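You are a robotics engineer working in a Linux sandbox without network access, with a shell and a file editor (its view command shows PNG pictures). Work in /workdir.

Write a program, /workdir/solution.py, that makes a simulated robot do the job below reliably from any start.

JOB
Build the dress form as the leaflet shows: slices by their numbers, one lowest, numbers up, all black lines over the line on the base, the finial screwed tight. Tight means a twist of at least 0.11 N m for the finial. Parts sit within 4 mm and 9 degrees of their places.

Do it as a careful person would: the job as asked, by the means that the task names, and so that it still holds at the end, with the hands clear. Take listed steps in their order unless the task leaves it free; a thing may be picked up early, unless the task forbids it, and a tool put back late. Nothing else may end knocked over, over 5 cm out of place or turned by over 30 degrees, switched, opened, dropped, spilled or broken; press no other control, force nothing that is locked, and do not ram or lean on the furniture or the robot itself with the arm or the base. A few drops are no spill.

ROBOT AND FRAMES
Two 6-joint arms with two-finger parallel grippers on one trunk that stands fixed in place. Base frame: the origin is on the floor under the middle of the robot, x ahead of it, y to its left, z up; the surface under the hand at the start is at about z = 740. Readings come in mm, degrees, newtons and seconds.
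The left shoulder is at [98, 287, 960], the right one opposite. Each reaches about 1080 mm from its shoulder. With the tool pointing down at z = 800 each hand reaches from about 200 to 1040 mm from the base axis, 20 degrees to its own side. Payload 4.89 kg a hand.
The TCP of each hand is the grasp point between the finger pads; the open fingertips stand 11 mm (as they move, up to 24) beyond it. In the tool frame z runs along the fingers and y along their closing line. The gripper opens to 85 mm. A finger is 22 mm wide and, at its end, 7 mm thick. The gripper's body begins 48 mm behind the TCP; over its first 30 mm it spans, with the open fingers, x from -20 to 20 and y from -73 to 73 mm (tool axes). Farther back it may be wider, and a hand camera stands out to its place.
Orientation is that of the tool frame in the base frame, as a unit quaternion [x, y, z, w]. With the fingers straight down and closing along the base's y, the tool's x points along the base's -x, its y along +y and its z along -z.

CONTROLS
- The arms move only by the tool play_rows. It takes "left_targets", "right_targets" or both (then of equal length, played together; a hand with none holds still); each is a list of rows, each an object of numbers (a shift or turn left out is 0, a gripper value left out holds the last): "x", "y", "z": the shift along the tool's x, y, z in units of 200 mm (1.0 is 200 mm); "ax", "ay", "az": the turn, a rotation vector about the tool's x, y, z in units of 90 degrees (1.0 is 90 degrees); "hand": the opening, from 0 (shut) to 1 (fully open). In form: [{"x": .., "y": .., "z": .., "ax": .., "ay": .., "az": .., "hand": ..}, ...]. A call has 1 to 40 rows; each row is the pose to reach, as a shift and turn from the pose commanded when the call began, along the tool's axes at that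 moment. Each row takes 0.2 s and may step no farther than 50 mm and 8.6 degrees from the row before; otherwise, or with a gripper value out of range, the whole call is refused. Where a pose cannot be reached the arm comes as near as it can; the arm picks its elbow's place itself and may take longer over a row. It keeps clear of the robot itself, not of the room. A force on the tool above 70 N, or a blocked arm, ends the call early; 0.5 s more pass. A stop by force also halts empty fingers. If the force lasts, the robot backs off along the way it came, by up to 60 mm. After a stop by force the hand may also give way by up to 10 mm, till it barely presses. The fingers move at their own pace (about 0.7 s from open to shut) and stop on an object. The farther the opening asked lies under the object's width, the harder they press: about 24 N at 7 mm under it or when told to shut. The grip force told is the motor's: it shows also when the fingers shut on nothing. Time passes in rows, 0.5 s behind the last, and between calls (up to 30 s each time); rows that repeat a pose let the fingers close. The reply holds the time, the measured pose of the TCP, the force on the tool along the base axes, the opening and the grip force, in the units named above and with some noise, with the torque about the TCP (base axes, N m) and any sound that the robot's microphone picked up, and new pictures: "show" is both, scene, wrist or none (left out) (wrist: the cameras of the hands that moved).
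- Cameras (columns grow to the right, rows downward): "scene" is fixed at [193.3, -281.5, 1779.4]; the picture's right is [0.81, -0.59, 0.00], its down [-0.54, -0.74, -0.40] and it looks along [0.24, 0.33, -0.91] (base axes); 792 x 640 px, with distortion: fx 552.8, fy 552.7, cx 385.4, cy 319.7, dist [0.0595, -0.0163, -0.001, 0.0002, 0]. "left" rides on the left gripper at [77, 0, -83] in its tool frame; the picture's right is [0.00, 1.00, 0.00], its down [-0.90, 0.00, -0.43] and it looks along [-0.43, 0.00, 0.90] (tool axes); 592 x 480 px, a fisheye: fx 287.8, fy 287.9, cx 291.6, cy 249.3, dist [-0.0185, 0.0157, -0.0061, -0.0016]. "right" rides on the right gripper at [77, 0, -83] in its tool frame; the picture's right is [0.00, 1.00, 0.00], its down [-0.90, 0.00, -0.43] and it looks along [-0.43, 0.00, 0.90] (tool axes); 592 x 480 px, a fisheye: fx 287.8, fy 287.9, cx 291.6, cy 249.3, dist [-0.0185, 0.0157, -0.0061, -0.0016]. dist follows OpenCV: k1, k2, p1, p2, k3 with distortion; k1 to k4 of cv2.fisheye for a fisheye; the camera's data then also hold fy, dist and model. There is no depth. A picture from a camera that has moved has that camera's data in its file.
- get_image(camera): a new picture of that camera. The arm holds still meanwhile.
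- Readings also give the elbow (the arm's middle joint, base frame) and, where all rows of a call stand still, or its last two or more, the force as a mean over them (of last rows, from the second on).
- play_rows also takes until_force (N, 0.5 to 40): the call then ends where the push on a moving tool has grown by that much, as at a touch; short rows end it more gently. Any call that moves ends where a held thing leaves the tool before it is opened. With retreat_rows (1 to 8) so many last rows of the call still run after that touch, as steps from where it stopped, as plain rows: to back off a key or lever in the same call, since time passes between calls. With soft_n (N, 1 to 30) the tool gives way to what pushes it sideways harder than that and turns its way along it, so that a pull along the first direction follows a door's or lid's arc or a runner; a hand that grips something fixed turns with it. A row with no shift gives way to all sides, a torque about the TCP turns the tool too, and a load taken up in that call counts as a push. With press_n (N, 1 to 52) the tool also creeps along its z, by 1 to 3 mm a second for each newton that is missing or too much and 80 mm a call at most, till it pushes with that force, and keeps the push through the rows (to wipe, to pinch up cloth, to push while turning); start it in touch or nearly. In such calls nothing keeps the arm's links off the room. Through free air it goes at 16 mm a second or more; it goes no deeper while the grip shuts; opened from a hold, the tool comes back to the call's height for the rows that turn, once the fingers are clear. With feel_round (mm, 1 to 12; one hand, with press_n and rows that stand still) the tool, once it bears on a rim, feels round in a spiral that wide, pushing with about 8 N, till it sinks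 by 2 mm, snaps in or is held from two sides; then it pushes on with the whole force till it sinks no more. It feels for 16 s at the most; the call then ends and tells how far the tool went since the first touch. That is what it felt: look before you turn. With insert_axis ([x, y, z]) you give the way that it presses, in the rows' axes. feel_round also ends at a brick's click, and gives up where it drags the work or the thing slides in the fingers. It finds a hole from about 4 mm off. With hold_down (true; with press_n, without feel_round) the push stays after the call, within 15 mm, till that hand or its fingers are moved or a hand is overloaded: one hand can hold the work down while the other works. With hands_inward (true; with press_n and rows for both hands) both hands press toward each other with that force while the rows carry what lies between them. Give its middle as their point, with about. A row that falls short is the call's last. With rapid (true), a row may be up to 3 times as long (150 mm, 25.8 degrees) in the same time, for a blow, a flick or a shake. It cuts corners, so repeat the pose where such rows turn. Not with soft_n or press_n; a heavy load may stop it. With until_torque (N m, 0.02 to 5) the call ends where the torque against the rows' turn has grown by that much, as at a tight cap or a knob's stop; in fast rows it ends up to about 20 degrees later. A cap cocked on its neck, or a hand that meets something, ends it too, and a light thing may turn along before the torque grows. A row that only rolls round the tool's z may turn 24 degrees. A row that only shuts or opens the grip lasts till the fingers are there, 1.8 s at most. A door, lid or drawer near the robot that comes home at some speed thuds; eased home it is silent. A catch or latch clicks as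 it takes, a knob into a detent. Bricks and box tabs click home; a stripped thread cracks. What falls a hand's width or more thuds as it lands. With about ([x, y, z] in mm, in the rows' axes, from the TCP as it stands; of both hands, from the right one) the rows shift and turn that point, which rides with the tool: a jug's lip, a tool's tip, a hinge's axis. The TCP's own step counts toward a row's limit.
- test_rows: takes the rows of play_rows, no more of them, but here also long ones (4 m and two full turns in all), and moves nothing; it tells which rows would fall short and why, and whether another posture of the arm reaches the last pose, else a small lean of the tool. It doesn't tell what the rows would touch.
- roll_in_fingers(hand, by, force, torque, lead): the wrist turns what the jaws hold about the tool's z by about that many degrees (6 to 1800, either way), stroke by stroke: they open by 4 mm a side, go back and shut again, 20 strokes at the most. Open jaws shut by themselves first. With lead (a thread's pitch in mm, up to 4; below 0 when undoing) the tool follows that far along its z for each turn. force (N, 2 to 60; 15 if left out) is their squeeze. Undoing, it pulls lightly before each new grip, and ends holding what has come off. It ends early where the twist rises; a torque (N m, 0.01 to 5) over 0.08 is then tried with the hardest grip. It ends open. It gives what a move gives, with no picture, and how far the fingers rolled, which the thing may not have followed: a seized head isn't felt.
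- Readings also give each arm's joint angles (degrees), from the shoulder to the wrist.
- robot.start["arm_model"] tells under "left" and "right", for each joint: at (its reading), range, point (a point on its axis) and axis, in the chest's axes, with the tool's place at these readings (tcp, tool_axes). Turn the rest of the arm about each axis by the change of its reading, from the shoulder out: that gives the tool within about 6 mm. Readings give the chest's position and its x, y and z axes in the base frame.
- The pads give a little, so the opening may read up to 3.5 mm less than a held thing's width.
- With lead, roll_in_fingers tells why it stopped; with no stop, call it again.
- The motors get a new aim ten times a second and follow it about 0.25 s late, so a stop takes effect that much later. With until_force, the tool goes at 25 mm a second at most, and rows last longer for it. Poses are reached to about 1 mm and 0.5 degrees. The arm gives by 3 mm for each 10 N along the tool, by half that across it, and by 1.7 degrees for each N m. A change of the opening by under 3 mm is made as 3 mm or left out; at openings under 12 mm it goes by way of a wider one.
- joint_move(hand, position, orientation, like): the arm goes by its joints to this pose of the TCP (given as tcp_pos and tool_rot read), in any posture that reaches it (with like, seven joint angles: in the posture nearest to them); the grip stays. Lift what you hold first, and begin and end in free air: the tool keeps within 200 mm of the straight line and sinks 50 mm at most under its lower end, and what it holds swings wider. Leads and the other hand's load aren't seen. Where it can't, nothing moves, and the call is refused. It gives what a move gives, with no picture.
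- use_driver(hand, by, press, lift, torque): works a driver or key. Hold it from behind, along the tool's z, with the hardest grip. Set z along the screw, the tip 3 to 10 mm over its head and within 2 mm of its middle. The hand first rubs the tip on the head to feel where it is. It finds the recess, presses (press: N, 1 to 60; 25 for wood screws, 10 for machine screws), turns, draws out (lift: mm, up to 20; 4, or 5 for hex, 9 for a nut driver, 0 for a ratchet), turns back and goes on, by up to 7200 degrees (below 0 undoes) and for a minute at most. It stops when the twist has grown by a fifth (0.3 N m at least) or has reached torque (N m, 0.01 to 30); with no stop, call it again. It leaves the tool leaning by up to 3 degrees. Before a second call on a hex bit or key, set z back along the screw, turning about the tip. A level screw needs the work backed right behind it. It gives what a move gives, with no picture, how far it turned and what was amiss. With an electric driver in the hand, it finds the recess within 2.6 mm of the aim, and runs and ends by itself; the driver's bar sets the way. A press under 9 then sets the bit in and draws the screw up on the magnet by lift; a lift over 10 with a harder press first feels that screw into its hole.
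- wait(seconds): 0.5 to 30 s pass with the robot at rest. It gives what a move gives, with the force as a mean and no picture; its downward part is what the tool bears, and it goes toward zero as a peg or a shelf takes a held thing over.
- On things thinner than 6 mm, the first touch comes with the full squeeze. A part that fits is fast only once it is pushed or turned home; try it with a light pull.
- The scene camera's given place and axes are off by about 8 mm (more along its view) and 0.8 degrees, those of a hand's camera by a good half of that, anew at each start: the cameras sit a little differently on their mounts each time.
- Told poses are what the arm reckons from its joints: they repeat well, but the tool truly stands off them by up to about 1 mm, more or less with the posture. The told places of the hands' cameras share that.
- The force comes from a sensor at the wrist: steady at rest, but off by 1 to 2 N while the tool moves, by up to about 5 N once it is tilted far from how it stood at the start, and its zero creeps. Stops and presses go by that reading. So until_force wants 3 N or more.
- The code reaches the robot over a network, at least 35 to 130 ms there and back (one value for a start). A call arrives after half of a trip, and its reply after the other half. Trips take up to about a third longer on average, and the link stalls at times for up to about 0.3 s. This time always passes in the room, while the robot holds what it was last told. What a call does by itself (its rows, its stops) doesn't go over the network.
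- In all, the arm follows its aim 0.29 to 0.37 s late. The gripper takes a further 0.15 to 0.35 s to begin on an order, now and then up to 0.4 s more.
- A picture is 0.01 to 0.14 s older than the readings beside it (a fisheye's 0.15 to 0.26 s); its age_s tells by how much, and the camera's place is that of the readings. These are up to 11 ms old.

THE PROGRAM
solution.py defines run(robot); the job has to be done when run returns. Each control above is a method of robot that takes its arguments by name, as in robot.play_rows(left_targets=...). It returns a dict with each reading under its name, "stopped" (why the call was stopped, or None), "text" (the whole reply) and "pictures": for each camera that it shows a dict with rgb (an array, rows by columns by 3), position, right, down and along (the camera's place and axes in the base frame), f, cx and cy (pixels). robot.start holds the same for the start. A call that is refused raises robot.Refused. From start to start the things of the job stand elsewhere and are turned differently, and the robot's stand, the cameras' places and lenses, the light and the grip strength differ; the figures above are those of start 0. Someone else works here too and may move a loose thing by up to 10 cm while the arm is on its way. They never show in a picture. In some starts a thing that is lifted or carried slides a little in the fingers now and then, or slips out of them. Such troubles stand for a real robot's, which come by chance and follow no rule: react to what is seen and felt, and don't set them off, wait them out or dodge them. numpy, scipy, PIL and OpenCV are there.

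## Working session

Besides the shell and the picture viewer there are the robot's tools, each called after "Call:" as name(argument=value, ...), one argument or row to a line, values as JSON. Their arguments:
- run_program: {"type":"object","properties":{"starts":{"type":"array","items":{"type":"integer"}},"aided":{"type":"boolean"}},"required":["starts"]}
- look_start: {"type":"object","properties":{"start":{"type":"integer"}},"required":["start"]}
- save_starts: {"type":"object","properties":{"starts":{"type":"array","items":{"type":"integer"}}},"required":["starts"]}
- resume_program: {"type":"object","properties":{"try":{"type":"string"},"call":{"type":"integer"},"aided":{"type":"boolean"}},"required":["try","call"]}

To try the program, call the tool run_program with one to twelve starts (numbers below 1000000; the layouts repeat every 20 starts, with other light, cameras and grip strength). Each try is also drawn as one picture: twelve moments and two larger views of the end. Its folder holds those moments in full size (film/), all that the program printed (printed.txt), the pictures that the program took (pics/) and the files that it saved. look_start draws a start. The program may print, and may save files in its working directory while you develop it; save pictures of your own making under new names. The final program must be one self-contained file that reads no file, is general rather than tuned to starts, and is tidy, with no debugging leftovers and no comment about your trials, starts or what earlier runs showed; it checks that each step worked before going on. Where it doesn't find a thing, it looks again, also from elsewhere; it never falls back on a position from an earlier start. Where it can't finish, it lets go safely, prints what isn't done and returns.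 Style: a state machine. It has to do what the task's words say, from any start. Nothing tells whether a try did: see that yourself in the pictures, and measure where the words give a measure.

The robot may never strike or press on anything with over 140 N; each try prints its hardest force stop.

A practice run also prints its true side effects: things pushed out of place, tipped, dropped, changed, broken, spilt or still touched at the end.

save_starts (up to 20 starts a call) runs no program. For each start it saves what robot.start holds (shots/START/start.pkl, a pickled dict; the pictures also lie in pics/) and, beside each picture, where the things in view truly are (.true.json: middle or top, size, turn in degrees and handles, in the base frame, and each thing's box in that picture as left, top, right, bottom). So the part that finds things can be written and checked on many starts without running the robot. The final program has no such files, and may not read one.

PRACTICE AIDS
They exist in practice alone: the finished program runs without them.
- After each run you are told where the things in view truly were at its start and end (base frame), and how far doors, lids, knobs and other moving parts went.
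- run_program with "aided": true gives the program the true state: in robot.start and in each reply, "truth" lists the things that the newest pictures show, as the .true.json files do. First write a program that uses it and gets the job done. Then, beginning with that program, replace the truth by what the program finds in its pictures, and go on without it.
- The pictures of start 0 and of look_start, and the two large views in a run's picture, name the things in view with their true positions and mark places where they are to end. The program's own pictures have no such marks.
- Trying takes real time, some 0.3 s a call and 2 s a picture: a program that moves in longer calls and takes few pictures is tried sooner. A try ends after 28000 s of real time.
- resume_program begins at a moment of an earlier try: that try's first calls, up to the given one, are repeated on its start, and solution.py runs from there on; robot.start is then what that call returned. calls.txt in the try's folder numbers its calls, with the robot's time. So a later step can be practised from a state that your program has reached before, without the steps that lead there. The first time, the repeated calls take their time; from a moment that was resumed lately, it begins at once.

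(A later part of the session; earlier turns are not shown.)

```bash
cd /workdir && cat src/10_geometry.py src/20_camera.py src/30_shapes.py src/32_parts.py
```

```text
# ----------------------------------------------------------------------------- geometry

UP = np.array([0.0, 0.0, 1.0])


def unit(v):
    v = np.asarray(v, float)
    return v / np.maximum(np.linalg.norm(v, axis=-1, keepdims=True), 1e-12)


def heading(degrees):
    """The level unit vector that points this way."""
    return np.array([np.cos(np.radians(degrees)), np.sin(np.radians(degrees)), 0.0])


def azimuth(v):
    return float(np.degrees(np.arctan2(v[1], v[0])))


def angle_between(a, b):
    return float(np.degrees(np.arccos(np.clip(unit(a) @ unit(b), -1, 1))))


def wrapped(degrees, period=360.0):
    return (degrees + period / 2) % period - period / 2


def turn(axis, degrees):
    return Rotation.from_rotvec(unit(axis) * np.radians(degrees)).as_matrix()


def swing(a, b):
    """The shortest rotation that takes direction a to direction b."""
    axis = np.cross(a, b)
    if np.linalg.norm(axis) < 1e-9:
        axis = np.cross(a, [0.6, 0.8, 0.0])
    return turn(axis, angle_between(a, b))


def pose(position=(0, 0, 0), rotation=None):
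    T = np.eye(4)
    T[:3, 3] = position
    if rotation is not None:
        T[:3, :3] = rotation
    return T


def inverse(T):
    return pose(-T[:3, :3].T @ T[:3, 3], T[:3, :3].T)


def apply(T, points):
    return np.asarray(points, float) @ T[:3, :3].T + T[:3, 3]


def shifted(T, shift):
    return pose(T[:3, 3] + shift, T[:3, :3])


def nudge(v):
    """A small motion: three shifts (mm) and a rotation vector (degrees)."""
    return pose(v[:3], Rotation.from_rotvec(v[3:], degrees=True).as_matrix())


def gap(A, B):
    """Distance (mm) and angle (degrees) between two poses."""
    cosine = (np.trace(A[:3, :3].T @ B[:3, :3]) - 1) / 2
    return float(np.linalg.norm(A[:3, 3] - B[:3, 3])), float(np.degrees(np.arccos(np.clip(cosine, -1, 1))))


def tool_axes(toward, lean):
    """Fingers leaning from straight down toward an azimuth, jaws level, the camera on the upper side."""
    ahead, a = heading(toward), np.radians(lean)
    z = ahead * np.sin(a) - UP * np.cos(a)
    x = ahead * np.cos(a) + UP * np.sin(a)
    return np.column_stack([x, np.cross(z, x), z])


# ----------------------------------------------------------------------------- cameras

class View:
    """One picture with the place of its camera."""

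    def __init__(self, picture):
        self.rgb = np.ascontiguousarray(picture["rgb"], np.uint8)
        self.told = pose(picture["position"], Rotation.from_matrix(
            np.column_stack([picture["right"], picture["down"], picture["along"]])).as_matrix())
        self.T = self.told
        self.focal = np.array([picture["f"], picture.get("fy", picture["f"])])
        self.centre = np.array([picture["cx"], picture["cy"]])
        self.dist = np.array(picture.get("dist", np.zeros(5)), float)
        self.fisheye = picture.get("model") == "fisheye"
        self.hidden = np.zeros(self.rgb.shape[:2], np.uint8)

    @property
    def eye(self):
        return self.T[:3, 3]

    @cached_property
    def tones(self):
        """Logarithmic colours: a shadow shifts the three channels alike."""
        return np.log(cv2.GaussianBlur(self.rgb.astype(np.float32), (0, 0), 0.6) + 12)

    def project(self, points):
        local = (points - self.eye) @ self.T[:3, :3]
        x, y, z = local[..., 0], local[..., 1], local[..., 2]
        d = self.dist
        if self.fisheye:
            r = np.hypot(x, y) + 1e-9
            a = np.minimum(np.arctan2(r, z), 1.4)
            a2 = a * a
            scale = a * (1 + a2 * (d[0] + a2 * (d[1] + a2 * (d[2] + a2 * d[3])))) / r
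            u, v = x * scale, y * scale
        else:
            x, y = x / np.maximum(z, 1e-3), y / np.maximum(z, 1e-3)
            r2 = np.minimum(x * x + y * y, 2.0)
            scale = 1 + r2 * (d[0] + r2 * (d[1] + r2 * d[4]))
            u = x * scale + 2 * d[2] * x * y + d[3] * (r2 + 2 * x * x)
            v = y * scale + d[2] * (r2 + 2 * y * y) + 2 * d[3] * x * y
        return np.stack([u, v], -1) * self.focal + self.centre

    def rays(self, pixels):
        """Directions of sight in the camera's own axes."""
        K = np.array([[self.focal[0], 0, self.centre[0]], [0, self.focal[1], self.centre[1]], [0, 0, 1]])
        undo = cv2.fisheye.undistortPoints if self.fisheye else cv2.undistortPoints
        flat = undo(np.asarray(pixels, float).reshape(-1, 1, 2), K, self.dist).reshape(-1, 2)
        return unit(np.column_stack([flat, np.ones(len(flat))]))

    def sees(self, pixels):
        """Which pixels lie in the picture and are not covered by the hand."""
        height, width = self.hidden.shape
        u, v = pixels[..., 0], pixels[..., 1]
        inside = (u > 2) & (v > 2) & (u < width - 3) & (v < height - 3)
        if self.fisheye:
            inside &= np.hypot(u - self.centre[0], v - self.centre[1]) < 1.03 * self.focal[0]
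        rows, columns = np.clip(v, 0, height - 1).astype(int), np.clip(u, 0, width - 1).astype(int)
        return inside & (self.hidden[rows, columns] == 0)

    def sample(self, pixels, image=None):
        image = self.tones if image is None else image
        count = int(np.prod(pixels.shape[:-1]))
        grid = np.zeros((-(-count // 1024) * 1024, 2), np.float32)
        grid[:count] = pixels.reshape(-1, 2)
        values = cv2.remap(image, grid.reshape(-1, 1024, 2), None, cv2.INTER_LINEAR, borderMode=cv2.BORDER_REPLICATE)
        return values.reshape(len(grid), -1)[:count].reshape(pixels.shape[:-1] + image.shape[2:])

    def plan(self, points, image=None):
        """The picture's values at these points of the room, and where they are valid."""
        pixels = self.project(points)
        return self.sample(pixels, image), self.sees(pixels)

    def hide(self, corners):
        """Mark what lies behind a convex piece of the hand."""
        outline = cv2.convexHull(self.project(corners).astype(np.int32))
        cv2.fillConvexPoly(self.hidden, outline, 1)


def level_grid(centre, half, step):
    """Points of a level square or rectangle: rows run along x and columns along y."""
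    half = np.broadcast_to(half, 2)
    xs, ys = (np.arange(-int(h / step), int(h / step) + 1) * step for h in half)
    return np.stack(np.broadcast_arrays(xs[:, None], ys[None, :], 0.0), -1).astype(np.float32) + np.float32(centre)


def shared_spots(views, grid):
    """Pixel pairs that show the same spot of the table in two views."""
    sift = cv2.SIFT_create(1500, contrastThreshold=0.015)
    plans, features = [], []
    for view in views:
        rgb, valid = view.plan(grid, view.rgb)
        valid &= unit(view.eye - grid)[..., 2] > 0.6
        plans.append(cv2.cvtColor(rgb, cv2.COLOR_RGB2GRAY))
        keys, descriptors = sift.detectAndCompute(plans[-1], cv2.erode(valid.astype(np.uint8), np.ones((15, 15))))
        features.append((np.float32([key.pt for key in keys]), descriptors))
    along_columns, along_rows = grid[0, 1] - grid[0, 0], grid[1, 0] - grid[0, 0]
    pairs = []
    for i, j in combinations(range(len(views)), 2):
        (spots_i, marks_i), (spots_j, marks_j) = features[i], features[j]
        if len(spots_i) < 10 or len(spots_j) < 10:
            continue
        near = (np.linalg.norm(spots_i[:, None] - spots_j[None], axis=2) < 30).astype(np.uint8)
        found = [m[0] for m in cv2.BFMatcher().knnMatch(marks_i, marks_j, k=2, mask=near)
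                 if m and m[0].distance < 220 and (len(m) == 1 or m[0].distance < 0.7 * m[1].distance)]
        if len(found) < 8:
            continue
        spots = spots_i[[m.queryIdx for m in found]], spots_j[[m.trainIdx for m in found]]
        pixels = [views[k].project(grid[0, 0] + s[:, :1] * along_columns + s[:, 1:] * along_rows)
                  for k, s in zip((i, j), spots)]
        pairs.append((i, j, views[i].rays(pixels[0]), views[j].rays(pixels[1])))
    return pairs


def meeting(eye_a, a, eye_b, b):
    """Where rays from two eyes come nearest to each other."""
    normal = np.cross(a, b)
    return eye_a + a * ((np.cross(eye_b - eye_a, b) * normal).sum(1) / ((normal ** 2).sum(1) + 1e-9))[:, None]


def find_mount(views, grid, level):
    """How a hand's camera sits off its told place: the shift that makes rays to shared spots meet.

    Most of these spots lie at the given level, which settles the depth.
    Returns that correction and how many pairs of rays meet under it.
    """
    pairs = shared_spots(views, grid)
    if not pairs:
        return np.eye(4), 0

    def misses(v):
        """By how many pixels each pair of rays misses: each other, and the level."""
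        cameras = [view.told @ nudge(v[:6]) @ nudge(own) for view, own in zip(views, v[6:].reshape(-1, 6))]
        angles = []
        for i, j, rays_i, rays_j in pairs:
            eye_a, eye_b = cameras[i][:3, 3], cameras[j][:3, 3]
            a, b, line = rays_i @ cameras[i][:3, :3].T, rays_j @ cameras[j][:3, :3].T, unit(eye_b - eye_a)
            apart = np.cross(a, b) @ line / np.sqrt(2 - (a @ line) ** 2 - (b @ line) ** 2)
            above = (meeting(eye_a, a, eye_b, b)[:, 2] - level) / (eye_a[2] - level) * np.linalg.norm(a - b, axis=1) / 2
            angles.append(np.array([apart, above]) * views[i].focal[0])
        return np.concatenate(angles, axis=1)

    spread = np.concatenate([[5, 5, 5, 0.6, 0.6, 0.6], np.tile([0.15, 0.15, 0.15, 0.02, 0.02, 0.02], len(views))])
    v = np.zeros(len(spread))
    for scale, kinds in ((3.0, 1), (1.5, 1), (0.7, 1), (1.2, 2), (0.7, 2), (0.4, 2), (0.4, 2)):
        residual = misses(v)[:kinds].ravel()
        slopes = np.column_stack([misses(v + step)[:kinds].ravel() - residual for step in 0.01 * np.eye(len(v))]) / 0.01
        weight = 1 / (1 + (residual / scale) ** 2) ** 2 / (2 * scale) ** 2
        v -= np.linalg.solve(slopes.T @ (weight[:, None] * slopes) + np.diag(spread ** -2.0),
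                             slopes.T @ (weight * residual) + v / spread ** 2)
    return nudge(v[:6]), int((np.abs(misses(v)[0]) < 0.7).sum())


# ----------------------------------------------------------------------------- shapes and their fit to pictures

def circle_mark(radius, z, facing=1):
    """Edge points (place, tangent, inside's brightness, facing) of a circle on a flat face."""
    count = max(16, int(2 * radius))
    a = np.arange(count) * 2 * np.pi / count
    step = 2 * np.pi * radius / count
    return [(radius * c, radius * s, z, -s * step, c * step, 0, 0, facing) for c, s in zip(np.cos(a), np.sin(a))]


def box_mark(x0, x1, y0, y1, z, shade, sides=(0, 1, 2, 3), facing=1):
    """Edge points of a rectangle on a flat face; shade tells whether it is lighter (1) or darker (-1)."""
    corners = np.array([[x0, y0, z], [x1, y0, z], [x1, y1, z], [x0, y1, z], [x0, y0, z]])
    points = []
    for side in sides:
        start, run = corners[side], corners[side + 1] - corners[side]
        count = max(2, int(np.linalg.norm(run) / 2))
        points += [(*(start + run * (k + 1) / (count + 1)), *(run / count), shade, facing) for k in range(count)]
    return points


class Shape:
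    """A thing in its own frame: the origin is the lower end of its hole and z runs up the hole.

    Its wall is lofted through rings (height, half length, half width, shift along y, squareness).
    """

    def __init__(self, rings, marks=()):
        self.rings = np.array([ring if len(ring) == 5 else (*ring, ring[1], 0, 2) for ring in rings], float)
        self.marks = np.array(marks, float).reshape(-1, 8)
        self.height = self.rings[-1, 0]
        self.radius = self.rings[:, 1].max()
        self.footprint = 4 * self.radius * self.rings[:, 2].max()
        z, a, b, shift, power = self.rings.T[:, :, None]
        angles = np.arange(48) * np.pi / 24
        scale = (np.abs(np.cos(angles)) ** power + np.abs(np.sin(angles)) ** power) ** (-1 / power)
        self.wall = np.stack([a * np.cos(angles) * scale, shift + b * np.sin(angles) * scale, z + 0 * scale], -1)
        self.around = (np.roll(self.wall, -1, 1) - np.roll(self.wall, 1, 1)) / 2
        self.rise = np.diff(self.wall, axis=0)
        lid = np.broadcast_to(UP, (1, 48, 3))
        self.normals = np.concatenate([-lid, unit(np.cross(self.around[1:] + self.around[:-1], self.rise)), lid])
        self.sharp = (self.normals[1:] * self.normals[:-1]).sum(-1) < 0.6
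        self.middle = np.array([0, 0, self.height / 2])

    def scaled(self, long, wide):
        """The same shape pressed together to these shares of its length and width."""
        return Shape(self.rings * (1, long, wide, wide, 1), self.marks * (long, wide, 1, long, wide, 1, 1, 1))

    def distance(self, points):
        """About how far these points lie outside the shape; below zero inside it."""
        z = points[..., 2]
        a, b, shift, power = (np.interp(z, self.rings[:, 0], column) for column in self.rings.T[1:])
        x, y = np.abs(points[..., 0]) + 1e-6, np.abs(points[..., 1] - shift)
        size = ((x / a) ** power + (y / b) ** power) ** (1 / power)
        return np.maximum(np.hypot(x, y) * (1 - 1 / size), np.maximum(self.rings[0, 0] - z, z - self.height))

    def edges(self, eye):
        """Outline, creases and marks seen from the eye: places, tangents as long as their share, and shades."""
        facing = (self.normals * (eye - np.concatenate([self.wall[:1], self.wall]))).sum(-1)
        below, above = facing[:-1] > 0, facing[1:] > 0
        shown = (below != above) | (below & above & self.sharp)
        points, tangents = [self.wall[shown]], [self.around[shown]]
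        here, beside = facing[1:-1], np.roll(facing[1:-1], -1, 1)
        for band, k in zip(*np.nonzero((here > 0) != (beside > 0))):
            share = here[band, k] / (here[band, k] - beside[band, k])
            foot, head = self.wall[band:band + 2, k] * (1 - share) + self.wall[band:band + 2, (k + 1) % 48] * share
            count = int(np.clip(np.linalg.norm(head - foot) / 2, 1, 40))
            points.append(foot + (head - foot) * (np.arange(count)[:, None] + 0.5) / count)
            tangents.append(np.tile((head - foot) / count, (count, 1)))
        points, tangents = np.concatenate(points), np.concatenate(tangents)
        sight = points[:, None] + unit(eye - points)[:, None] * np.array([1.5, 4, 7, 11, 17, 26, 40])[:, None]
        clear = (self.distance(sight) > -0.3).all(1)
        marks = self.marks[(unit(eye - self.marks[:, :3])[:, 2] * self.marks[:, 7]) > 0.25]
        return (np.concatenate([points[clear], marks[:, :3]]), np.concatenate([tangents[clear], marks[:, 3:6]]),
                np.concatenate([np.zeros(clear.sum()), marks[:, 6]]))


class Assembly:
    """Shapes that are fitted as one, each with its pose in their common frame."""

    def __init__(self, members):
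        self.members = members

    def edges(self, eye):
        found = [(T, *shape.edges(apply(inverse(T), eye))) for shape, T in self.members]
        placed = [(apply(T, points), tangents @ T[:3, :3].T, shades) for T, points, tangents, shades in found]
        return tuple(map(np.concatenate, zip(*placed)))


def trace(shape, T, view, reach):
    """Search across each edge of the shape, up to reach mm, for the picture's edge.

    Each row holds: place, direction of search, offset found (mm), its clarity (0 to 1), pixel size, length in pixels.
    """
    points, tangents, shades = shape.edges(apply(inverse(T), view.eye))
    points, tangents = apply(T, points), tangents @ T[:3, :3].T
    pixel = np.linalg.norm(points - view.eye, axis=1) / view.focal[0]
    across = np.cross(tangents, unit(points - view.eye))
    length = np.linalg.norm(across, axis=1) / pixel
    span = max(2, int(round(reach / pixel.mean()))) if len(points) else 2
    steps = np.arange(-span - 2, span + 3)
    pixels = view.project(points[:, None] + (unit(across) * pixel[:, None])[:, None] * steps[:, None])
    seen = view.sees(pixels[:, span:span + 5:2]).all(1)
    if seen.sum() < 4:
        return np.zeros((0, 10))
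    points, across, shades, pixel, length, pixels = (a[seen] for a in (points, across, shades, pixel, length, pixels))
    tones = view.sample(pixels)
    rgb = np.exp(tones)
    slope = np.linalg.norm(rgb[:, 2:] - rgb[:, :-2], axis=2)
    change = tones[:, 3:-1] - tones[:, 1:-3]
    light = change.mean(2)
    contrast = np.hypot(light, 2.5 * change.std(2))
    before, peak, after = slope[:, :-2], slope[:, 1:-1], slope[:, 2:]
    clarity = contrast / (contrast + 0.12) * (contrast > 0.03)
    clarity *= (peak >= before) & (peak > after) & (shades[:, None] * light >= 0) & view.sees(pixels[:, 2:-2])
    best = (clarity * np.exp(-0.7 * (steps[2:-2] / span) ** 2)).argmax(1)
    before, peak, after, clarity = (a[np.arange(len(best)), best] for a in (before, peak, after, clarity))
    offset = best - span + np.clip((after - before) / (2 * (2 * peak - before - after) + 1e-6), -0.5, 0.5)
    return np.column_stack([points, unit(across), offset * pixel, clarity, pixel, length])


def support(rows):
    """How much of the searched outline lies on clear edges (0 to 1)."""
    offset, clarity, pixel, length = rows[:, 6:].T
    return float((clarity * np.exp(-(offset / (0.25 + 0.7 * pixel)) ** 2)) @ length / (length.sum() + 20))


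def fit(shape, T, views, reaches=(5, 3, 1.5, 1, 1), spread=(20, 20, 20, 20, 20, 20), pivot=None, axes=None):
    """Move a shape's pose until its edges lie on those of the pictures; returns the pose and its support.

    Spread says how far the pose is expected to move: along and about these axes, in mm and degrees.
    """
    pivot = shape.middle if pivot is None else pivot
    frame = np.kron(np.eye(2), np.eye(3) if axes is None else axes)
    stiffness, moved = frame / np.square(spread) @ frame.T, np.zeros(6)
    for reach in reaches:
        rows = np.concatenate([trace(shape, T, view, reach) for view in views] + [np.zeros((0, 10))])
        centre = apply(T, pivot)
        offset, clarity, pixel, length = rows[:, 6:].T
        slopes = np.column_stack([rows[:, 3:6], np.cross(rows[:, :3] - centre, rows[:, 3:6]) * np.pi / 180])
        v = np.zeros(6)
        for tolerance in (reach, reach / 2, reach / 4, reach / 4):
            weight = clarity ** 2 * np.minimum(length, 8) / (4 * pixel) ** 2
            weight = weight / (1 + ((offset - slopes @ v) / (tolerance + 0.5 * pixel)) ** 2) ** 2
            v = np.linalg.solve(slopes.T @ (weight[:, None] * slopes) + stiffness,
                                slopes.T @ (weight * offset) - stiffness @ moved)
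        moved += v
        T = pose(centre) @ nudge(v) @ pose(-centre) @ T
    return T, support(np.concatenate([trace(shape, T, view, 1) for view in views] + [np.zeros((0, 10))]))


# ----------------------------------------------------------------------------- the kit (mm)

SLOT_LENGTH, SLOT_WIDTH, BORE = 12.6, 6.6, 14.0
SLICE_HEIGHT, SQUARENESS, DISH_FLOOR = 11.92, 2.29, 3.0
BODY_SECTIONS = [  # half length, half width and shift of the body between one slice and the next
    (35.3, 22.6, 1.2), (37.5, 24.9, 2.1), (36.5, 24.3, 2.0), (34.0, 22.35, 1.05), (29.5, 19.55, 0.0),
    (25.8, 17.5, -0.7), (26.7, 17.8, -0.6), (29.3, 19.9, -0.85), (31.75, 23.9, -3.4), (33.5, 24.9, -3.6),
    (35.0, 21.8, -1.0), (38.7, 17.75, 0.5), (18.7, 14.0, 0.5)]
BASE_TOP, ROD_SHOULDER, ROD_TOP, PITCH = 20.0, 257.0, 269.8, 1.0


def label_box(number):
    return (6.7, 17.0, -5.0, 5.0) if number == 12 else (6.75, 24.0, -7.55, 7.55)


def slot_marks(height, shade, sides=(0, 1, 2, 3), chamfer=0.0):
    x, y = SLOT_LENGTH / 2 + chamfer, SLOT_WIDTH / 2 + chamfer
    box = (-x, x, -y, y)
    return box_mark(*box, height, shade, sides) + box_mark(*box, 0, 0, facing=-1)


def bore_marks(height):
    return circle_mark(BORE / 2, height) + circle_mark(BORE / 2, 0, -1)


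def slice_shape(number):
    lower, upper = BODY_SECTIONS[number - 1:number + 1]
    marks = (slot_marks(SLICE_HEIGHT, -1, (0, 2, 3)) + box_mark(*label_box(number), SLICE_HEIGHT, 1)
             + box_mark(-1.33, 1.33, upper[2] - upper[1], -5.1, SLICE_HEIGHT, -1, (1, 2, 3)))
    return Shape([(0, *lower, SQUARENESS), (SLICE_HEIGHT, *upper, SQUARENESS)], marks)


SHAPES = {
    "ball": Shape([(0, 12.8), (3, 12.6), (7, 15.2), (10.5, 16.6), (14, 17.3), (17.5, 16.7), (21, 15.4), (25.2, 13.0),
                   (28, 12.8)], bore_marks(28)),
    "dish": Shape([(0, 14), (3.9, 27.9), (12, 28.4)],
                  circle_mark(26.4, 12) + circle_mark(BORE / 2, DISH_FLOOR) + circle_mark(BORE / 2, 0, -1)),
    "column": Shape([(0, 13.9), (2.7, 13.9), (4.7, 12.8), (17.5, 11.6), (29.2, 10.7), (31.2, 12.5), (35, 12.5)],
                    bore_marks(35)),
    "plate": Shape([(0, 33.4, 20.4, 0, 2.3), (1.6, 34.6, 21.7, 0, 2.3), (9, 34.4, 21.4, 0, 2.3)],
                   slot_marks(9, -1, chamfer=0.5)),
    **{f"slice {number}": slice_shape(number) for number in range(1, 13)},
    "neck": Shape([(0, 12.4), (13.5, 12.4)], bore_marks(13.5)),
    "cap": Shape([(0, 13.1), (7.2, 13.9), (9, 7.2)], bore_marks(9)),
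    "finial": Shape([(0, 8.7), (8.5, 8.4)] + [(18.5 + 13.3 * np.sin(a), 13.3 * np.cos(a))
                                              for a in np.radians(np.arange(-37.5, 85, 15))]),
}
BASE = Shape([(0, 57.6), (8.7, 57.6), (12.1, 53.4), (16, 30), (18, 8)])
ROD = Shape([(0, 6.7), (ROD_TOP, 6.7)])


def rod_end(lowest):
    """The rod above a height: a flat bar that tapers to the threaded stud."""
    bar = [(lowest, 6, 2.9, 0, 30), (ROD_SHOULDER, 6, 2.9, 0, 30), (261.8, 3, 2.8, 0, 30)]
    stud = [(261.9, 2.95), (ROD_TOP - 0.7, 2.95), (ROD_TOP, 2.5)]
    return Shape(bar + stud if lowest < ROD_SHOULDER else stud)
```

```bash
cd /workdir && cat src/33_plan.py src/35_surroundings.py src/36_finding.py src/38_room.py
```

```text
# ----------------------------------------------------------------------------- the table from above

def best_views(views, point, count):
    """The pictures that show a place from nearest and most steeply."""
    around = point + np.array([[0, 0, 0], [15, 0, 0], [-15, 0, 0], [0, 15, 0], [0, -15, 0]])
    seeing = [view for view in views if view.sees(view.project(around)).all()]
    return sorted(seeing, key=lambda view: -(view.eye - point)[2] / np.linalg.norm(view.eye - point) ** 2.5)[:count]


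class Plan:
    """A map of the table from straight above, blended from several pictures."""

    def __init__(self, views, centre, half, step=1.0):
        self.grid, self.step = level_grid(centre, half, step), step
        total, weights = np.zeros(self.grid.shape, np.float32), np.zeros(self.grid.shape[:2], np.float32)
        for view in views:
            tones, valid = view.plan(self.grid)
            sight = np.float32(view.eye) - self.grid
            steep = sight[..., 2] / np.linalg.norm(sight, axis=2)
            inset = cv2.distanceTransform((valid & (steep > 0.55)).astype(np.uint8), cv2.DIST_L2, 3)
            weight = np.minimum(inset / (25 / step), 1) ** 2 * steep ** 12 * (300 / sight[..., 2]) ** 2
            total += tones * weight[..., None]
            weights += weight
        self.valid = weights > 1e-5
        self.tones = total / np.maximum(weights, 1e-9)[..., None]
        self.tones[~self.valid] = 5.0
        self.red, self.yellow = self.tones[..., 0] - self.tones[..., 1], self.tones[..., 1] - self.tones[..., 2]

    def blurred(self, image, size):
        return cv2.GaussianBlur(image, (0, 0), size / self.step)

    def disc(self, diameter):
        return cv2.getStructuringElement(cv2.MORPH_ELLIPSE, (int(diameter / self.step) | 1,) * 2)

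    def tinted(self, tint):
        if tint == "brown":
            return self.blurred(self.red - 0.55 * self.yellow, 1.5) > 0.085
        return (self.blurred(self.yellow, 1.5) > 0.52) & (self.blurred(self.red, 1.5) > 0.08)

    def blobs(self, mask, thinnest):
        """Middle, area and long direction of each patch of a mask."""
        mask = cv2.morphologyEx(mask.astype(np.uint8), cv2.MORPH_CLOSE, self.disc(7))
        outlines = cv2.findContours(mask, cv2.RETR_EXTERNAL, cv2.CHAIN_APPROX_SIMPLE)[0]
        mask = cv2.morphologyEx(cv2.drawContours(mask, outlines, -1, 1, -1), cv2.MORPH_OPEN, self.disc(thinnest))
        count, labels = cv2.connectedComponents(mask)
        for label in range(1, count):
            points = self.grid[labels == label].astype(float)
            longest = np.linalg.eigh(np.cov(points[:, :2].T))[1][:, 1]
            yield points.mean(0), len(points) * self.step ** 2, azimuth(longest)

    def peaks(self, score, least, apart):
        """Cells where a score is highest within its surroundings, best first."""
        score = np.where(cv2.erode(self.valid.astype(np.uint8), self.disc(20)) > 0, score, 0).astype(np.float32)
        cells = np.argwhere((score >= cv2.dilate(score, self.disc(2 * apart))) & (score > least))
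        return sorted(map(tuple, cells), key=lambda cell: -score[cell])

    def small_things(self):
        """Places where edges run in all directions, as round a small part and unlike along a rim."""
        dx, dy = (cv2.Sobel(self.tones, -1, *order) / (8 * self.step) for order in ((1, 0), (0, 1)))
        size = np.sqrt((dx * dx + dy * dy).sum(2, keepdims=True)) + 0.03
        xx, yy, xy = (self.blurred((product / size ** 2).sum(2), 7) for product in (dx * dx, dy * dy, dx * dy))
        weaker = (xx + yy) / 2 - np.hypot((xx - yy) / 2, xy)
        return [self.grid[cell].astype(float) for cell in self.peaks(weaker, 0.03, 20)]

    def bores(self):
        """Places where a dark hole shows in a light ring."""
        radius = np.linalg.norm(level_grid((0, 0, 0), 12, self.step), axis=2)
        hole, ring = np.float32(radius < 5.5), np.float32((radius > 8) & (radius < 11.5))
        blue = self.tones[..., 2]
        darker = [cv2.filter2D(blue, -1, half / half.sum() - hole / hole.sum())
                  for half in (np.triu(ring), np.tril(ring), np.triu(ring)[::-1], np.tril(ring)[::-1])]
        return [self.grid[cell].astype(float) for cell in self.peaks(np.min(darker, axis=0), 0.05, 15)]

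    def labels(self):
        """Poses at which the pattern on top of a slice shows: slot, white label and black line."""
        image = self.tones[..., 1:].mean(2)
        image -= self.blurred(image, 6)
        spots = level_grid((0, 0, 0), 27, self.step)
        kinds = list(product((1, 12), range(0, 360, 15)))
        best, choice = np.zeros_like(image), np.zeros(image.shape, int)
        for index, (number, yaw) in enumerate(kinds):
            x, y, (x0, x1, y0, y1) = spots @ heading(yaw), spots @ heading(yaw + 90), label_box(number)
            label = (x > x0) & (x < x1) & (y > y0) & (y < y1)
            digits = (np.abs(x - (x0 + x1) / 2) < 0.22 * (x1 - x0)) & (np.abs(y) < 0.7 * y1)
            slot = (np.abs(x) < SLOT_LENGTH / 2) & (np.abs(y) < SLOT_WIDTH / 2)
            line = (np.abs(x) < 1.5) & (y < -5) & (y > -y1 - 9)
            pattern = np.float32(0.5 * label - 0.6 * digits - 0.6 * slot - line)
            pattern = self.blurred(pattern, 0.9) - self.blurred(pattern, 6)
            score = cv2.filter2D(image, -1, pattern / np.linalg.norm(pattern))
            choice[score > best] = index
            best = np.maximum(best, score)
        best /= np.sqrt(cv2.filter2D(image ** 2, -1, np.float32(self.disc(44))) + 1.5 / self.step ** 2)
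        return [pose(self.grid[cell], turn(UP, kinds[choice[cell]][1])) for cell in self.peaks(best, 0.3, 20)]


# ----------------------------------------------------------------------------- finding the base and its surroundings

MAT_HEIGHT = 8.0
MAT_HALF = np.array([160.0, 150.0, MAT_HEIGHT])
LEAFLET_WIDTH, LEAFLET_LENGTH = 420.0, 300.0


def find_base(views, table):
    """Where the base stands, as a pose without its turn, or None."""
    plans = [Plan([view], (600, 0, table + 12), (400, 450), 2.5) for view in views]
    radius = np.linalg.norm(level_grid((0, 0, 0), 80, plans[0].step), axis=2)
    disc, rim = np.float32(radius < BASE.radius - 4), np.float32((radius > BASE.radius + 4) & (radius < 80))
    scores = np.array([cv2.filter2D(np.float32(plan.tinted("brown")), -1, disc / disc.sum() - rim / rim.sum())
                       for plan in plans])
    cell = np.unravel_index((np.maximum(scores, 0) ** 2).sum(0).argmax(), scores.shape[1:])
    note('base scores', scores[:, cell[0], cell[1]])  #DEV
    if scores[:, cell[0], cell[1]].max() < 0.5:
        return None
    T = pose((*plans[0].grid[cell][:2], table))
    return fit(BASE, T, best_views(views, T[:3, 3], 6), (10, 6, 3, 2, 1), (20, 20, 0.01, 0.01, 0.01, 0.01))[0]


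def find_line(base, views):
    """The direction of the dark line between two white ones on the base, and how well it shows."""
    angles, radii = np.arange(0, 360, 0.5), np.arange(26, 52, 2.0)
    out = np.array([heading(a) for a in angles])[:, None]
    middle = base[:3, 3] + out * radii[:, None] + np.interp(radii, *BASE.rings[:0:-1, 1::-1].T)[:, None] * UP
    score, count = np.zeros(len(angles)), np.zeros(len(angles))
    for view in views:
        tones, valid = view.plan(np.stack([middle + np.cross(UP, out) * side for side in (-8, -3.5, 0, 3.5, 8)]))
        blue, valid = tones[..., 2], valid.all(0)
        stripes = np.minimum(blue[1] - (blue[0] + blue[2]) / 2, blue[3] - (blue[4] + blue[2]) / 2)
        score += (stripes * valid).sum(1)
        count += valid.sum(1)
    score /= count + len(radii) / 2
    return float(angles[score.argmax()]), float(score.max())


def find_wall(views, base):
    """The y at which the table's wood gives way to the wall on the right."""
    plan = Plan(views, base[:3, 3] + (-30, -600, 0), (200, 250), 2.5)
    yellow = np.ma.masked_array(plan.blurred(plan.yellow, 3), cv2.erode(np.uint8(plan.valid), plan.disc(20)) == 0)
    step = np.ma.median(yellow[:, 8:] - yellow[:, :-8], axis=0).filled(0)
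    step[(~yellow.mask[:, :-8]).mean(0) < 0.3] = 0
    return float(plan.grid[0, np.argmax(step > 0.5 * step.max()) + 10, 1])


def find_mat(views, base, side):
    """The pose of the grey mat to the left (1) or right (-1) of the base, or None."""
    plan = Plan(views, base[:3, 3] + (-50, 300 * side, MAT_HEIGHT), (270, 280), 4.0)
    grey = plan.valid & (plan.yellow < np.percentile(plan.yellow[plan.valid], 12) + 0.07)
    spots, yaws = level_grid((0, 0, 0), 240, plan.step), np.arange(-90, 90, 3)
    beyond = [(np.abs(spots @ turn(UP, yaw)) - MAT_HALF)[..., :2].max(2) for yaw in yaws]
    scores = np.array([cv2.filter2D(np.float32(grey), -1, np.float32(2 * (out < 0) - (out < 20)) / (out < 0).sum(),
                                    borderType=cv2.BORDER_CONSTANT) for out in beyond])
    yaw, row, column = np.unravel_index(scores.argmax(), scores.shape)
    T = pose((*plan.grid[row, column, :2], base[2, 3]), turn(UP, yaws[yaw]))
    felt = Shape([(0, 0.1), (0.1, 0.1)], box_mark(-156, 156, -146, 146, MAT_HEIGHT, -1))
    T, quality = fit(felt, T, best_views(views, T[:3, 3], 5), (12, 6, 3, 2), (20, 20, 0.01, 0.01, 0.01, 5))
    note('mat', side, round(scores.max(), 2), round(quality, 2))  #DEV
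    return T if scores.max() > 0.4 and quality > 0.15 else None


def raised_spots(views):
    """Places of marks that two views show alike."""
    sift = cv2.SIFT_create(900)
    features = [sift.detectAndCompute(cv2.cvtColor(view.rgb, cv2.COLOR_RGB2GRAY), 1 - view.hidden) for view in views]
    spots = [np.zeros((0, 3))]
    for (a, (keys_a, marks_a)), (b, (keys_b, marks_b)) in combinations(zip(views, features), 2):
        if min(len(keys_a), len(keys_b)) < 10:
            continue
        found = [m for m, n in cv2.BFMatcher().knnMatch(marks_a, marks_b, k=2) if m.distance < 0.7 * n.distance]
        if found:
            u = a.rays([keys_a[m.queryIdx].pt for m in found]) @ a.T[:3, :3].T
            v = b.rays([keys_b[m.trainIdx].pt for m in found]) @ b.T[:3, :3].T
            normal, met = np.cross(u, v), meeting(a.eye, u, b.eye, v)
            good = (np.abs(unit(normal) @ (b.eye - a.eye)) < 2) & (np.linalg.norm(normal, axis=1) > 0.15)
            spots.append(met[good & (((met - a.eye) * u).sum(1) > 80)])
    return np.concatenate(spots)


def find_leaflet(views, base):
    """Pose of the middle of the leaflet's foot, with x up its slope and z out of its face, or None."""
    spots = raised_spots(views)
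    offsets = spots - base[:3, 3]
    spots = spots[(offsets[:, 0] > 80) & (offsets[:, 0] < 500) & (offsets[:, 2] > 20) & (offsets[:, 2] < 330)]
    if len(spots) < 20:
        return None
    corners = spots[np.random.default_rng(0).integers(len(spots), size=(3, 600))]
    normals = unit(np.cross(corners[1] - corners[0], corners[2] - corners[0]))
    on_plane = np.abs(normals @ spots.T - (normals * corners[0]).sum(1)[:, None]) < 4
    votes = on_plane.sum(1) * (np.abs(normals[:, 0]) > 0.5)
    if votes.max() < 15:
        return None
    spots = spots[on_plane[votes.argmax()]]
    normal = np.linalg.svd(spots - spots.mean(0), full_matrices=False)[2][2]
    normal *= -np.sign(normal[0])
    across = unit(np.cross(normal, UP))
    slope = np.cross(across, normal)
    foot = spots.mean(0) - slope * (spots.mean(0)[2] - base[2, 3]) / slope[2]
    T = pose(foot, np.column_stack([slope, across, normal]))
    sheet = apply(T, level_grid((70, 0, 0), (55, LEAFLET_WIDTH), 3.0))
    seen = [np.ma.masked_array(tones[..., 1] - tones[..., 2], ~valid) for tones, valid in (v.plan(sheet) for v in views)]
    yellow = np.ma.median(np.ma.concatenate(seen), axis=0).filled(0.25)
    width = int(LEAFLET_WIDTH / 3)
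    middle = (np.convolve(yellow, np.ones(width), "valid").argmin() + width / 2) * 3 - LEAFLET_WIDTH
    return T @ pose((0, middle, 0))


# ----------------------------------------------------------------------------- finding parts

LEVEL = (8, 8, 0.01, 0.01, 0.01, 8)  # the spread of a fit in which a thing stays level and at its height
TINTS = {"ball": "brown", "column": "brown", "plate": "brown", "finial": "brown", "dish": "brass", "cap": "brass"}


def is_slice(name):
    return name.startswith("slice")


def is_keyed(name):
    return name == "plate" or is_slice(name)


def tilt(T):
    return angle_between(T[:3, 2], UP)


def is_level(T):
    return tilt(T) < 0.1


STROKES = {  # the digits' pen strokes in tenths of a millimetre, as x y pairs
    "0": [(0, 52, -22, 40, -31, 0, -22, -40, 0, -52, 22, -40, 31, 0, 22, 40, 0, 52)],
    "1": [(-30, 31, 5, 53, 5, -51), (-30, -51, 36, -51)],
    "2": [(-29, 32, -20, 48, 0, 53, 20, 47, 29, 28, 20, 6, -15, -23, -31, -51, 33, -51)],
    "3": [(-29, 34, -18, 49, 2, 53, 22, 46, 28, 28, 18, 9, -5, 3, 20, -4, 31, -25, 22, -45, 0, -51, -21, -46, -31, -32)],
    "4": [(21, -52, 21, 53, 12, 53, -38, -20, -38, -26, 40, -26)],
    "5": [(28, 51, -25, 51, -29, 0, 0, 11, 23, 4, 33, -20, 24, -44, 0, -52, -21, -47, -31, -34)],
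    "6": [(25, 39, 15, 50, 0, 52, -21, 40, -30, 0, -22, -39, 0, -50, 22, -42, 30, -20, 22, 1, 3, 8, -26, -7)],
    "7": [(-32, 51, 32, 51, 2, 0, -12, -52)],
    "8": [(0, 3, -22, 11, -28, 30, -19, 48, 0, 53, 19, 48, 28, 30, 22, 11, -23, -6, -31, -26, -22, -46, 0, -52, 22, -46,
           31, -26, 23, -6, 0, 3)],
    "9": [(-25, -39, -15, -50, 0, -52, 21, -40, 30, 0, 22, 39, 0, 50, -22, 42, -30, 20, -22, -1, -3, -8, 26, 7)],
    ".": [(0, -43, 0, -47)],
}


@lru_cache(maxsize=None)
def label_picture(number):
    """A number as it stands on its label, in cells of half a millimetre."""
    text = f"{number}." if number in (6, 9) else str(number)
    size, places = (0.73, (-35, 35)) if number > 9 else (1.0, (-23, 47) if "." in text else (0,))
    ink = np.zeros((160, 180), np.uint8)
    for sign, place in zip(text, places):
        lines = [np.int32(np.reshape(stroke, (-1, 2)) * [size, -size] + [90 + place, 80]) for stroke in STROKES[sign]]
        cv2.polylines(ink, lines, False, 255, int(21 * size))
    return -cv2.GaussianBlur(cv2.resize(np.float32(ink), (36, 32), interpolation=cv2.INTER_AREA), (0, 0), 1.1)


def read_label(number, T, views):
    """How well the label of a slice at this pose shows the number (a correlation)."""
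    x0, x1, y0, y1 = label_box(number)
    scale = (x1 - x0) / 17.25
    xs, ys = (x0 + x1) / 2 + (np.arange(32) - 15.5) * scale / 2, (13.5 - np.arange(28)) * scale / 2
    cells = apply(T, np.stack(np.broadcast_arrays(xs[None], ys[:, None], SLICE_HEIGHT), -1))
    seen = sum(np.exp(view.plan(cells)[0].mean(2)) for view in views)
    return float(cv2.matchTemplate(label_picture(number), np.float32(seen), cv2.TM_CCOEFF_NORMED).max())


def shows_number(name, T, view):
    """Whether a slice's own number is the one that reads best on its label."""
    readings = {f"slice {number}": read_label(number, T, [view]) for number in range(1, 13)}
    note('reads', round(readings[name], 2), round(max(v for k, v in readings.items() if k != name), 2))  #DEV
    return readings[name] > max(0.5, max(readings.values()) - 0.03)


def find_slices(plan, views, room, known):
    """Likely (score, name, pose) of each slice whose label shows in the plan."""
    faces = [Shape([(SLICE_HEIGHT - 0.1, 0.1), (SLICE_HEIGHT, 0.1)], SHAPES[name].marks) for name in ("slice 1", "slice 12")]
    choices = []
    for top in [top for top in plan.labels() if room.holds(top[:3, 3]) and not covered(top[:3, 3], known)][:26]:
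        near = best_views(views, top[:3, 3], 4)
        guesses = [shifted(T, (top[:3, 3] - apply(T, SLICE_HEIGHT * UP)) * (1, 1, 0))
                   for T in room.rests(SHAPES["slice 4"], top)]
        T, quality = max((fit(face, T, near, (3.5, 2, 1, 1), (5, 5, 5, 8, 8, 8)) for face, T in product(faces, guesses)),
                         key=lambda result: result[1])
        if quality < 0.2:
            continue
        readings = {number: read_label(number, T, near[:2]) for number in range(1, 13)}
        for number in sorted(readings, key=readings.get)[-3:]:
            if readings[number] > max(0.5, max(readings.values()) - 0.12):
                placed, quality = fit(SHAPES[f"slice {number}"], T, near, (2, 1, 1))
                if quality > 0.25:
                    choices.append((read_label(number, placed, near[:2]) + quality, f"slice {number}", placed))
    return choices


def ways_to_lie(name, direction):
    """Rotations in which a part may lie, each with a handicap for being unusual."""
    over = turn([1, 0, 0], 180)
    yaws = range(0, 360, 30)
    if is_slice(name):
        return [(turn(UP, yaw) @ over, 0.05) for yaw in yaws]
    ways = [(turn(UP, direction), 0.0)]
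    if name in ("dish", "column", "plate", "cap"):
        ways.append((turn(UP, direction) @ over, 0.08))
    if name in ("ball", "column", "neck", "finial"):
        side = {"ball": 72, "finial": 77}.get(name, 90)
        ways += [(turn(heading(yaw), side), 0.03) for yaw in yaws[:6 if name == "neck" else 12]]
    return ways


def fit_anyhow(name, spot, direction, views, room):
    """The score and pose of a part near a spot, however it lies."""
    shape = SHAPES[name]
    tries = [(*fit(shape, T, views[:3], (6, 3), (8, 8, 1, 4, 4, 10)), handicap)
             for R, handicap in ways_to_lie(name, direction) for T in room.rests(shape, pose(spot - R @ shape.middle, R))]
    tries = [(*refit(name, T, views, room), handicap) for T, _, handicap in sorted(tries, key=lambda t: t[2] - t[1])[:4]]
    return max(((quality - handicap - 0.04 * max(0, abs(room.height_over(shape, T)) - 2), T)
                for T, quality, handicap in tries), key=lambda result: result[0])


def levelled(shape, T, room):
    """The pose in which a shape comes to rest when it is put upright over the same place."""
    middle, R = apply(T, shape.middle), swing(T[:3, 2], UP) @ T[:3, :3]
    return room.rests(shape, pose(middle - R @ shape.middle, R))[0]


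def refit(name, T, views, room, reaches=(3, 2, 1, 1)):
    """Fit a loose part anew from about its pose; where it can lie level and nearly does, it is taken as level."""
    shape = SHAPES[name]
    T, quality = fit(shape, T, views, reaches, (8, 8, 3, 5, 5, 8))
    level = levelled(shape, T, room)
    if tilt(T) < 12 and is_level(level):
        level, level_quality = fit(shape, level, views, (3, 2, 1, 1), LEVEL)
        if level_quality > quality * (0.6 if tilt(T) < 4 else 0.85):
            return pose(level[:3, 3], turn(UP, azimuth(level[:, 0]))), level_quality
    return T, quality


def has_gone(name, view, room):
    """Whether a picture shows a loose part's place plainly, and the part isn't there."""
    shape, T = SHAPES[name], room.loose[name]
    middle = apply(T, shape.middle)
    sight = np.linspace(middle, view.eye, 40)[2:]
    if (np.linalg.norm(view.eye - middle) > 280 or unit(view.eye - middle)[2] < 0.6
            or view.sees(view.project(apply(T, shape.wall))).mean() < 0.95 or room.clearance(sight, 12.0, [name]) < 0):
        return False
    note('  nb', name, round(fit(shape, T, [view], (3, 2, 1), (2, 2, 1, 2, 2, 2))[1], 2))  #DEV
    return fit(shape, T, [view], (3, 2, 1), (2, 2, 1, 2, 2, 2))[1] < 0.14


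def covered(point, things):
    """Whether a place of the table lies under or at the edge of one of these (shape, pose) pairs."""
    column = point + np.arange(-20, 30, 4)[:, None] * UP
    return any(shape.distance(apply(inverse(T), column)).min() < 6 for shape, T in things)


def find_parts(names, views, room, centre, half):
    """Look for the named parts in an area of the table; returns the poses of those found."""
    plan = Plan(views, (*centre[:2], room.table + 17), half)
    known, found = room.things(without=names), {}

    def take(choices):
        for _, name, T in sorted(choices, key=lambda choice: -choice[0]):
            middle = apply(T, SHAPES[name].middle)
            if name not in found and not covered(middle, known):
                known.append((SHAPES[name], T))
                if name in names:
                    found[name] = refit(name, T, best_views(views, middle, 5), room)[0]

    def tried(name, spot, direction=0):
        near = best_views(views, spot, 5)
        if near and name not in found and room.holds(spot) and not covered(spot, known):
            score, T = fit_anyhow(name, spot, direction, near, room)
            note('try', name, spot, round(score, 2), round(tilt(T)))  #DEV
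            if score > 0.25:
                yield score, name, T

    def unexplained(spots, count):
        return [spot for spot in spots if room.holds(spot) and not covered(spot, known)][:count]

    if any(map(is_slice, names)):
        take(find_slices(plan, views, room, known))
    for tint in ("brown", "brass"):
        take([choice for spot, area, direction in plan.blobs(plan.tinted(tint), 13) for name in names
              if TINTS.get(name) == tint and 0.35 < area / SHAPES[name].footprint < 1.8
              for choice in tried(name, spot, direction)])
    if "neck" in names:
        take([choice for spot in unexplained(plan.bores(), 5) for choice in tried("neck", spot)])
    if len(names) - len(found) <= 3:
        take([choice for spot in unexplained(plan.small_things(), 6) for name in names
              for direction in ((0, 45, 90, 135) if name == "plate" else (0,)) for choice in tried(name, spot, direction)])
    return found


# ----------------------------------------------------------------------------- the room

class Room:
    """What is known of the table and of the things on it."""

    def __init__(self, camera):
        self.table = 740.0
        self.camera = np.array(camera, float)  # the fixed camera, which the arms keep away from
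        self.base = self.leaflet = self.wall = None
        self.mats = []
        self.loose = {}  # poses of the parts on the table
        self.built = {}  # poses of the parts on the rod, in the base's frame

    def things(self, without=()):
        """(shape, pose) of everything that stands on the table."""
        things = [(SHAPES[name], T) for name, T in self.loose.items() if name not in without]
        if self.base is not None and "form" not in without:
            things += [(BASE, self.base), (ROD, self.base)]
            things += [(SHAPES[name], self.base @ T) for name, T in self.built.items()]
        return things

    def unbuilt(self):
        return [name for name in SHAPES if name not in self.built]

    def missing(self):
        return [name for name in self.unbuilt() if name not in self.loose]

    def next_seat(self):
        """The height on the rod at which the next part comes to rest."""
        return BASE_TOP + sum(DISH_FLOOR if name == "dish" else SHAPES[name].height for name in self.built)

    def off_mats(self, points):
        """How far points lie outside the mats, seen from above; below zero over one."""
        beyond = [(np.abs(apply(inverse(T), points)[..., :2]) - MAT_HALF[:2]).max(-1) for T in self.mats]
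        return np.min(beyond + [np.full(np.shape(points)[:-1], 999.0)], axis=0)

    def off_leaflet(self, points):
        """How far points lie from the leaflet and its prop; while it is unknown, from all behind the base."""
        if self.base is None:
            return points[..., 2] - self.table - ROD_TOP
        if self.leaflet is None:
            return np.maximum(self.base[0, 3] + 100 - points[..., 0], points[..., 2] - self.table - ROD_TOP)
        local = apply(inverse(self.leaflet), points)
        top = apply(self.leaflet, (LEAFLET_LENGTH, 0, 0))[2]
        return np.max([local[..., 2], np.abs(local[..., 1]) - LEAFLET_WIDTH / 2, points[..., 2] - top], axis=0)

    def holds(self, spot):
        """Whether a loose part could lie at this spot."""
        front = min(T[0, 3] - np.abs(T[0, :3]) @ MAT_HALF for T in self.mats) - 25
        ahead, aside = spot[:2] - self.base[:2, 3]
        return front < spot[0] and ahead < 330 and self.wall < spot[1] and aside < 640 and self.off_leaflet(spot) > 0

    def height_over(self, shape, T, margin=0.0):
        """How high a shape hangs over the table or the mats, these grown by a margin."""
        points = apply(T, shape.wall)
        return float((points[..., 2] - self.table - MAT_HEIGHT * (self.off_mats(points) < margin)).min())

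    def rests(self, shape, T):
        """Poses over the same place in which a shape would rest: as it is turned, or leaning on a mat's edge."""
        middle = apply(T, shape.middle)
        beyond = self.off_mats(middle)
        level = shifted(T, -self.height_over(shape, T, -2 if beyond > 3 else 3) * UP)
        if not -5 < beyond < shape.radius + 3:
            return [level]
        outward = self.off_mats(middle + 2 * np.eye(3)) - self.off_mats(middle - 2 * np.eye(3))
        leaning = [pose(middle, turn(np.cross(UP, outward), a)) @ pose(-middle) @ T for a in range(3, 40, 3)]
        leaning = min((shifted(L, -self.height_over(shape, L) * UP) for L in leaning),
                      key=lambda L: apply(L, shape.middle)[2])
        perched = beyond > 3 and self.height_over(shape, level, -99) > 1
        return [leaning] if perched else [level, leaning]

    def clearance(self, points, radii=0.0, without=()):
        """The least room between these spheres and everything but the table top and the mats."""
        gaps = [(self.off_leaflet(points) - radii).min() - 4, (np.linalg.norm(points - self.camera, axis=1) - radii).min() - 70]
        if self.wall is not None:
            gaps.append((points[:, 1] - self.wall - radii).min() - 10)
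        for shape, T in self.things(without):
            near = np.linalg.norm(points - apply(T, shape.middle), axis=1) - radii < shape.radius + shape.height / 2 + 40
            if near.any():
                gaps.append((shape.distance(apply(inverse(T), points)) - radii)[near].min())
        return float(min(gaps))
```

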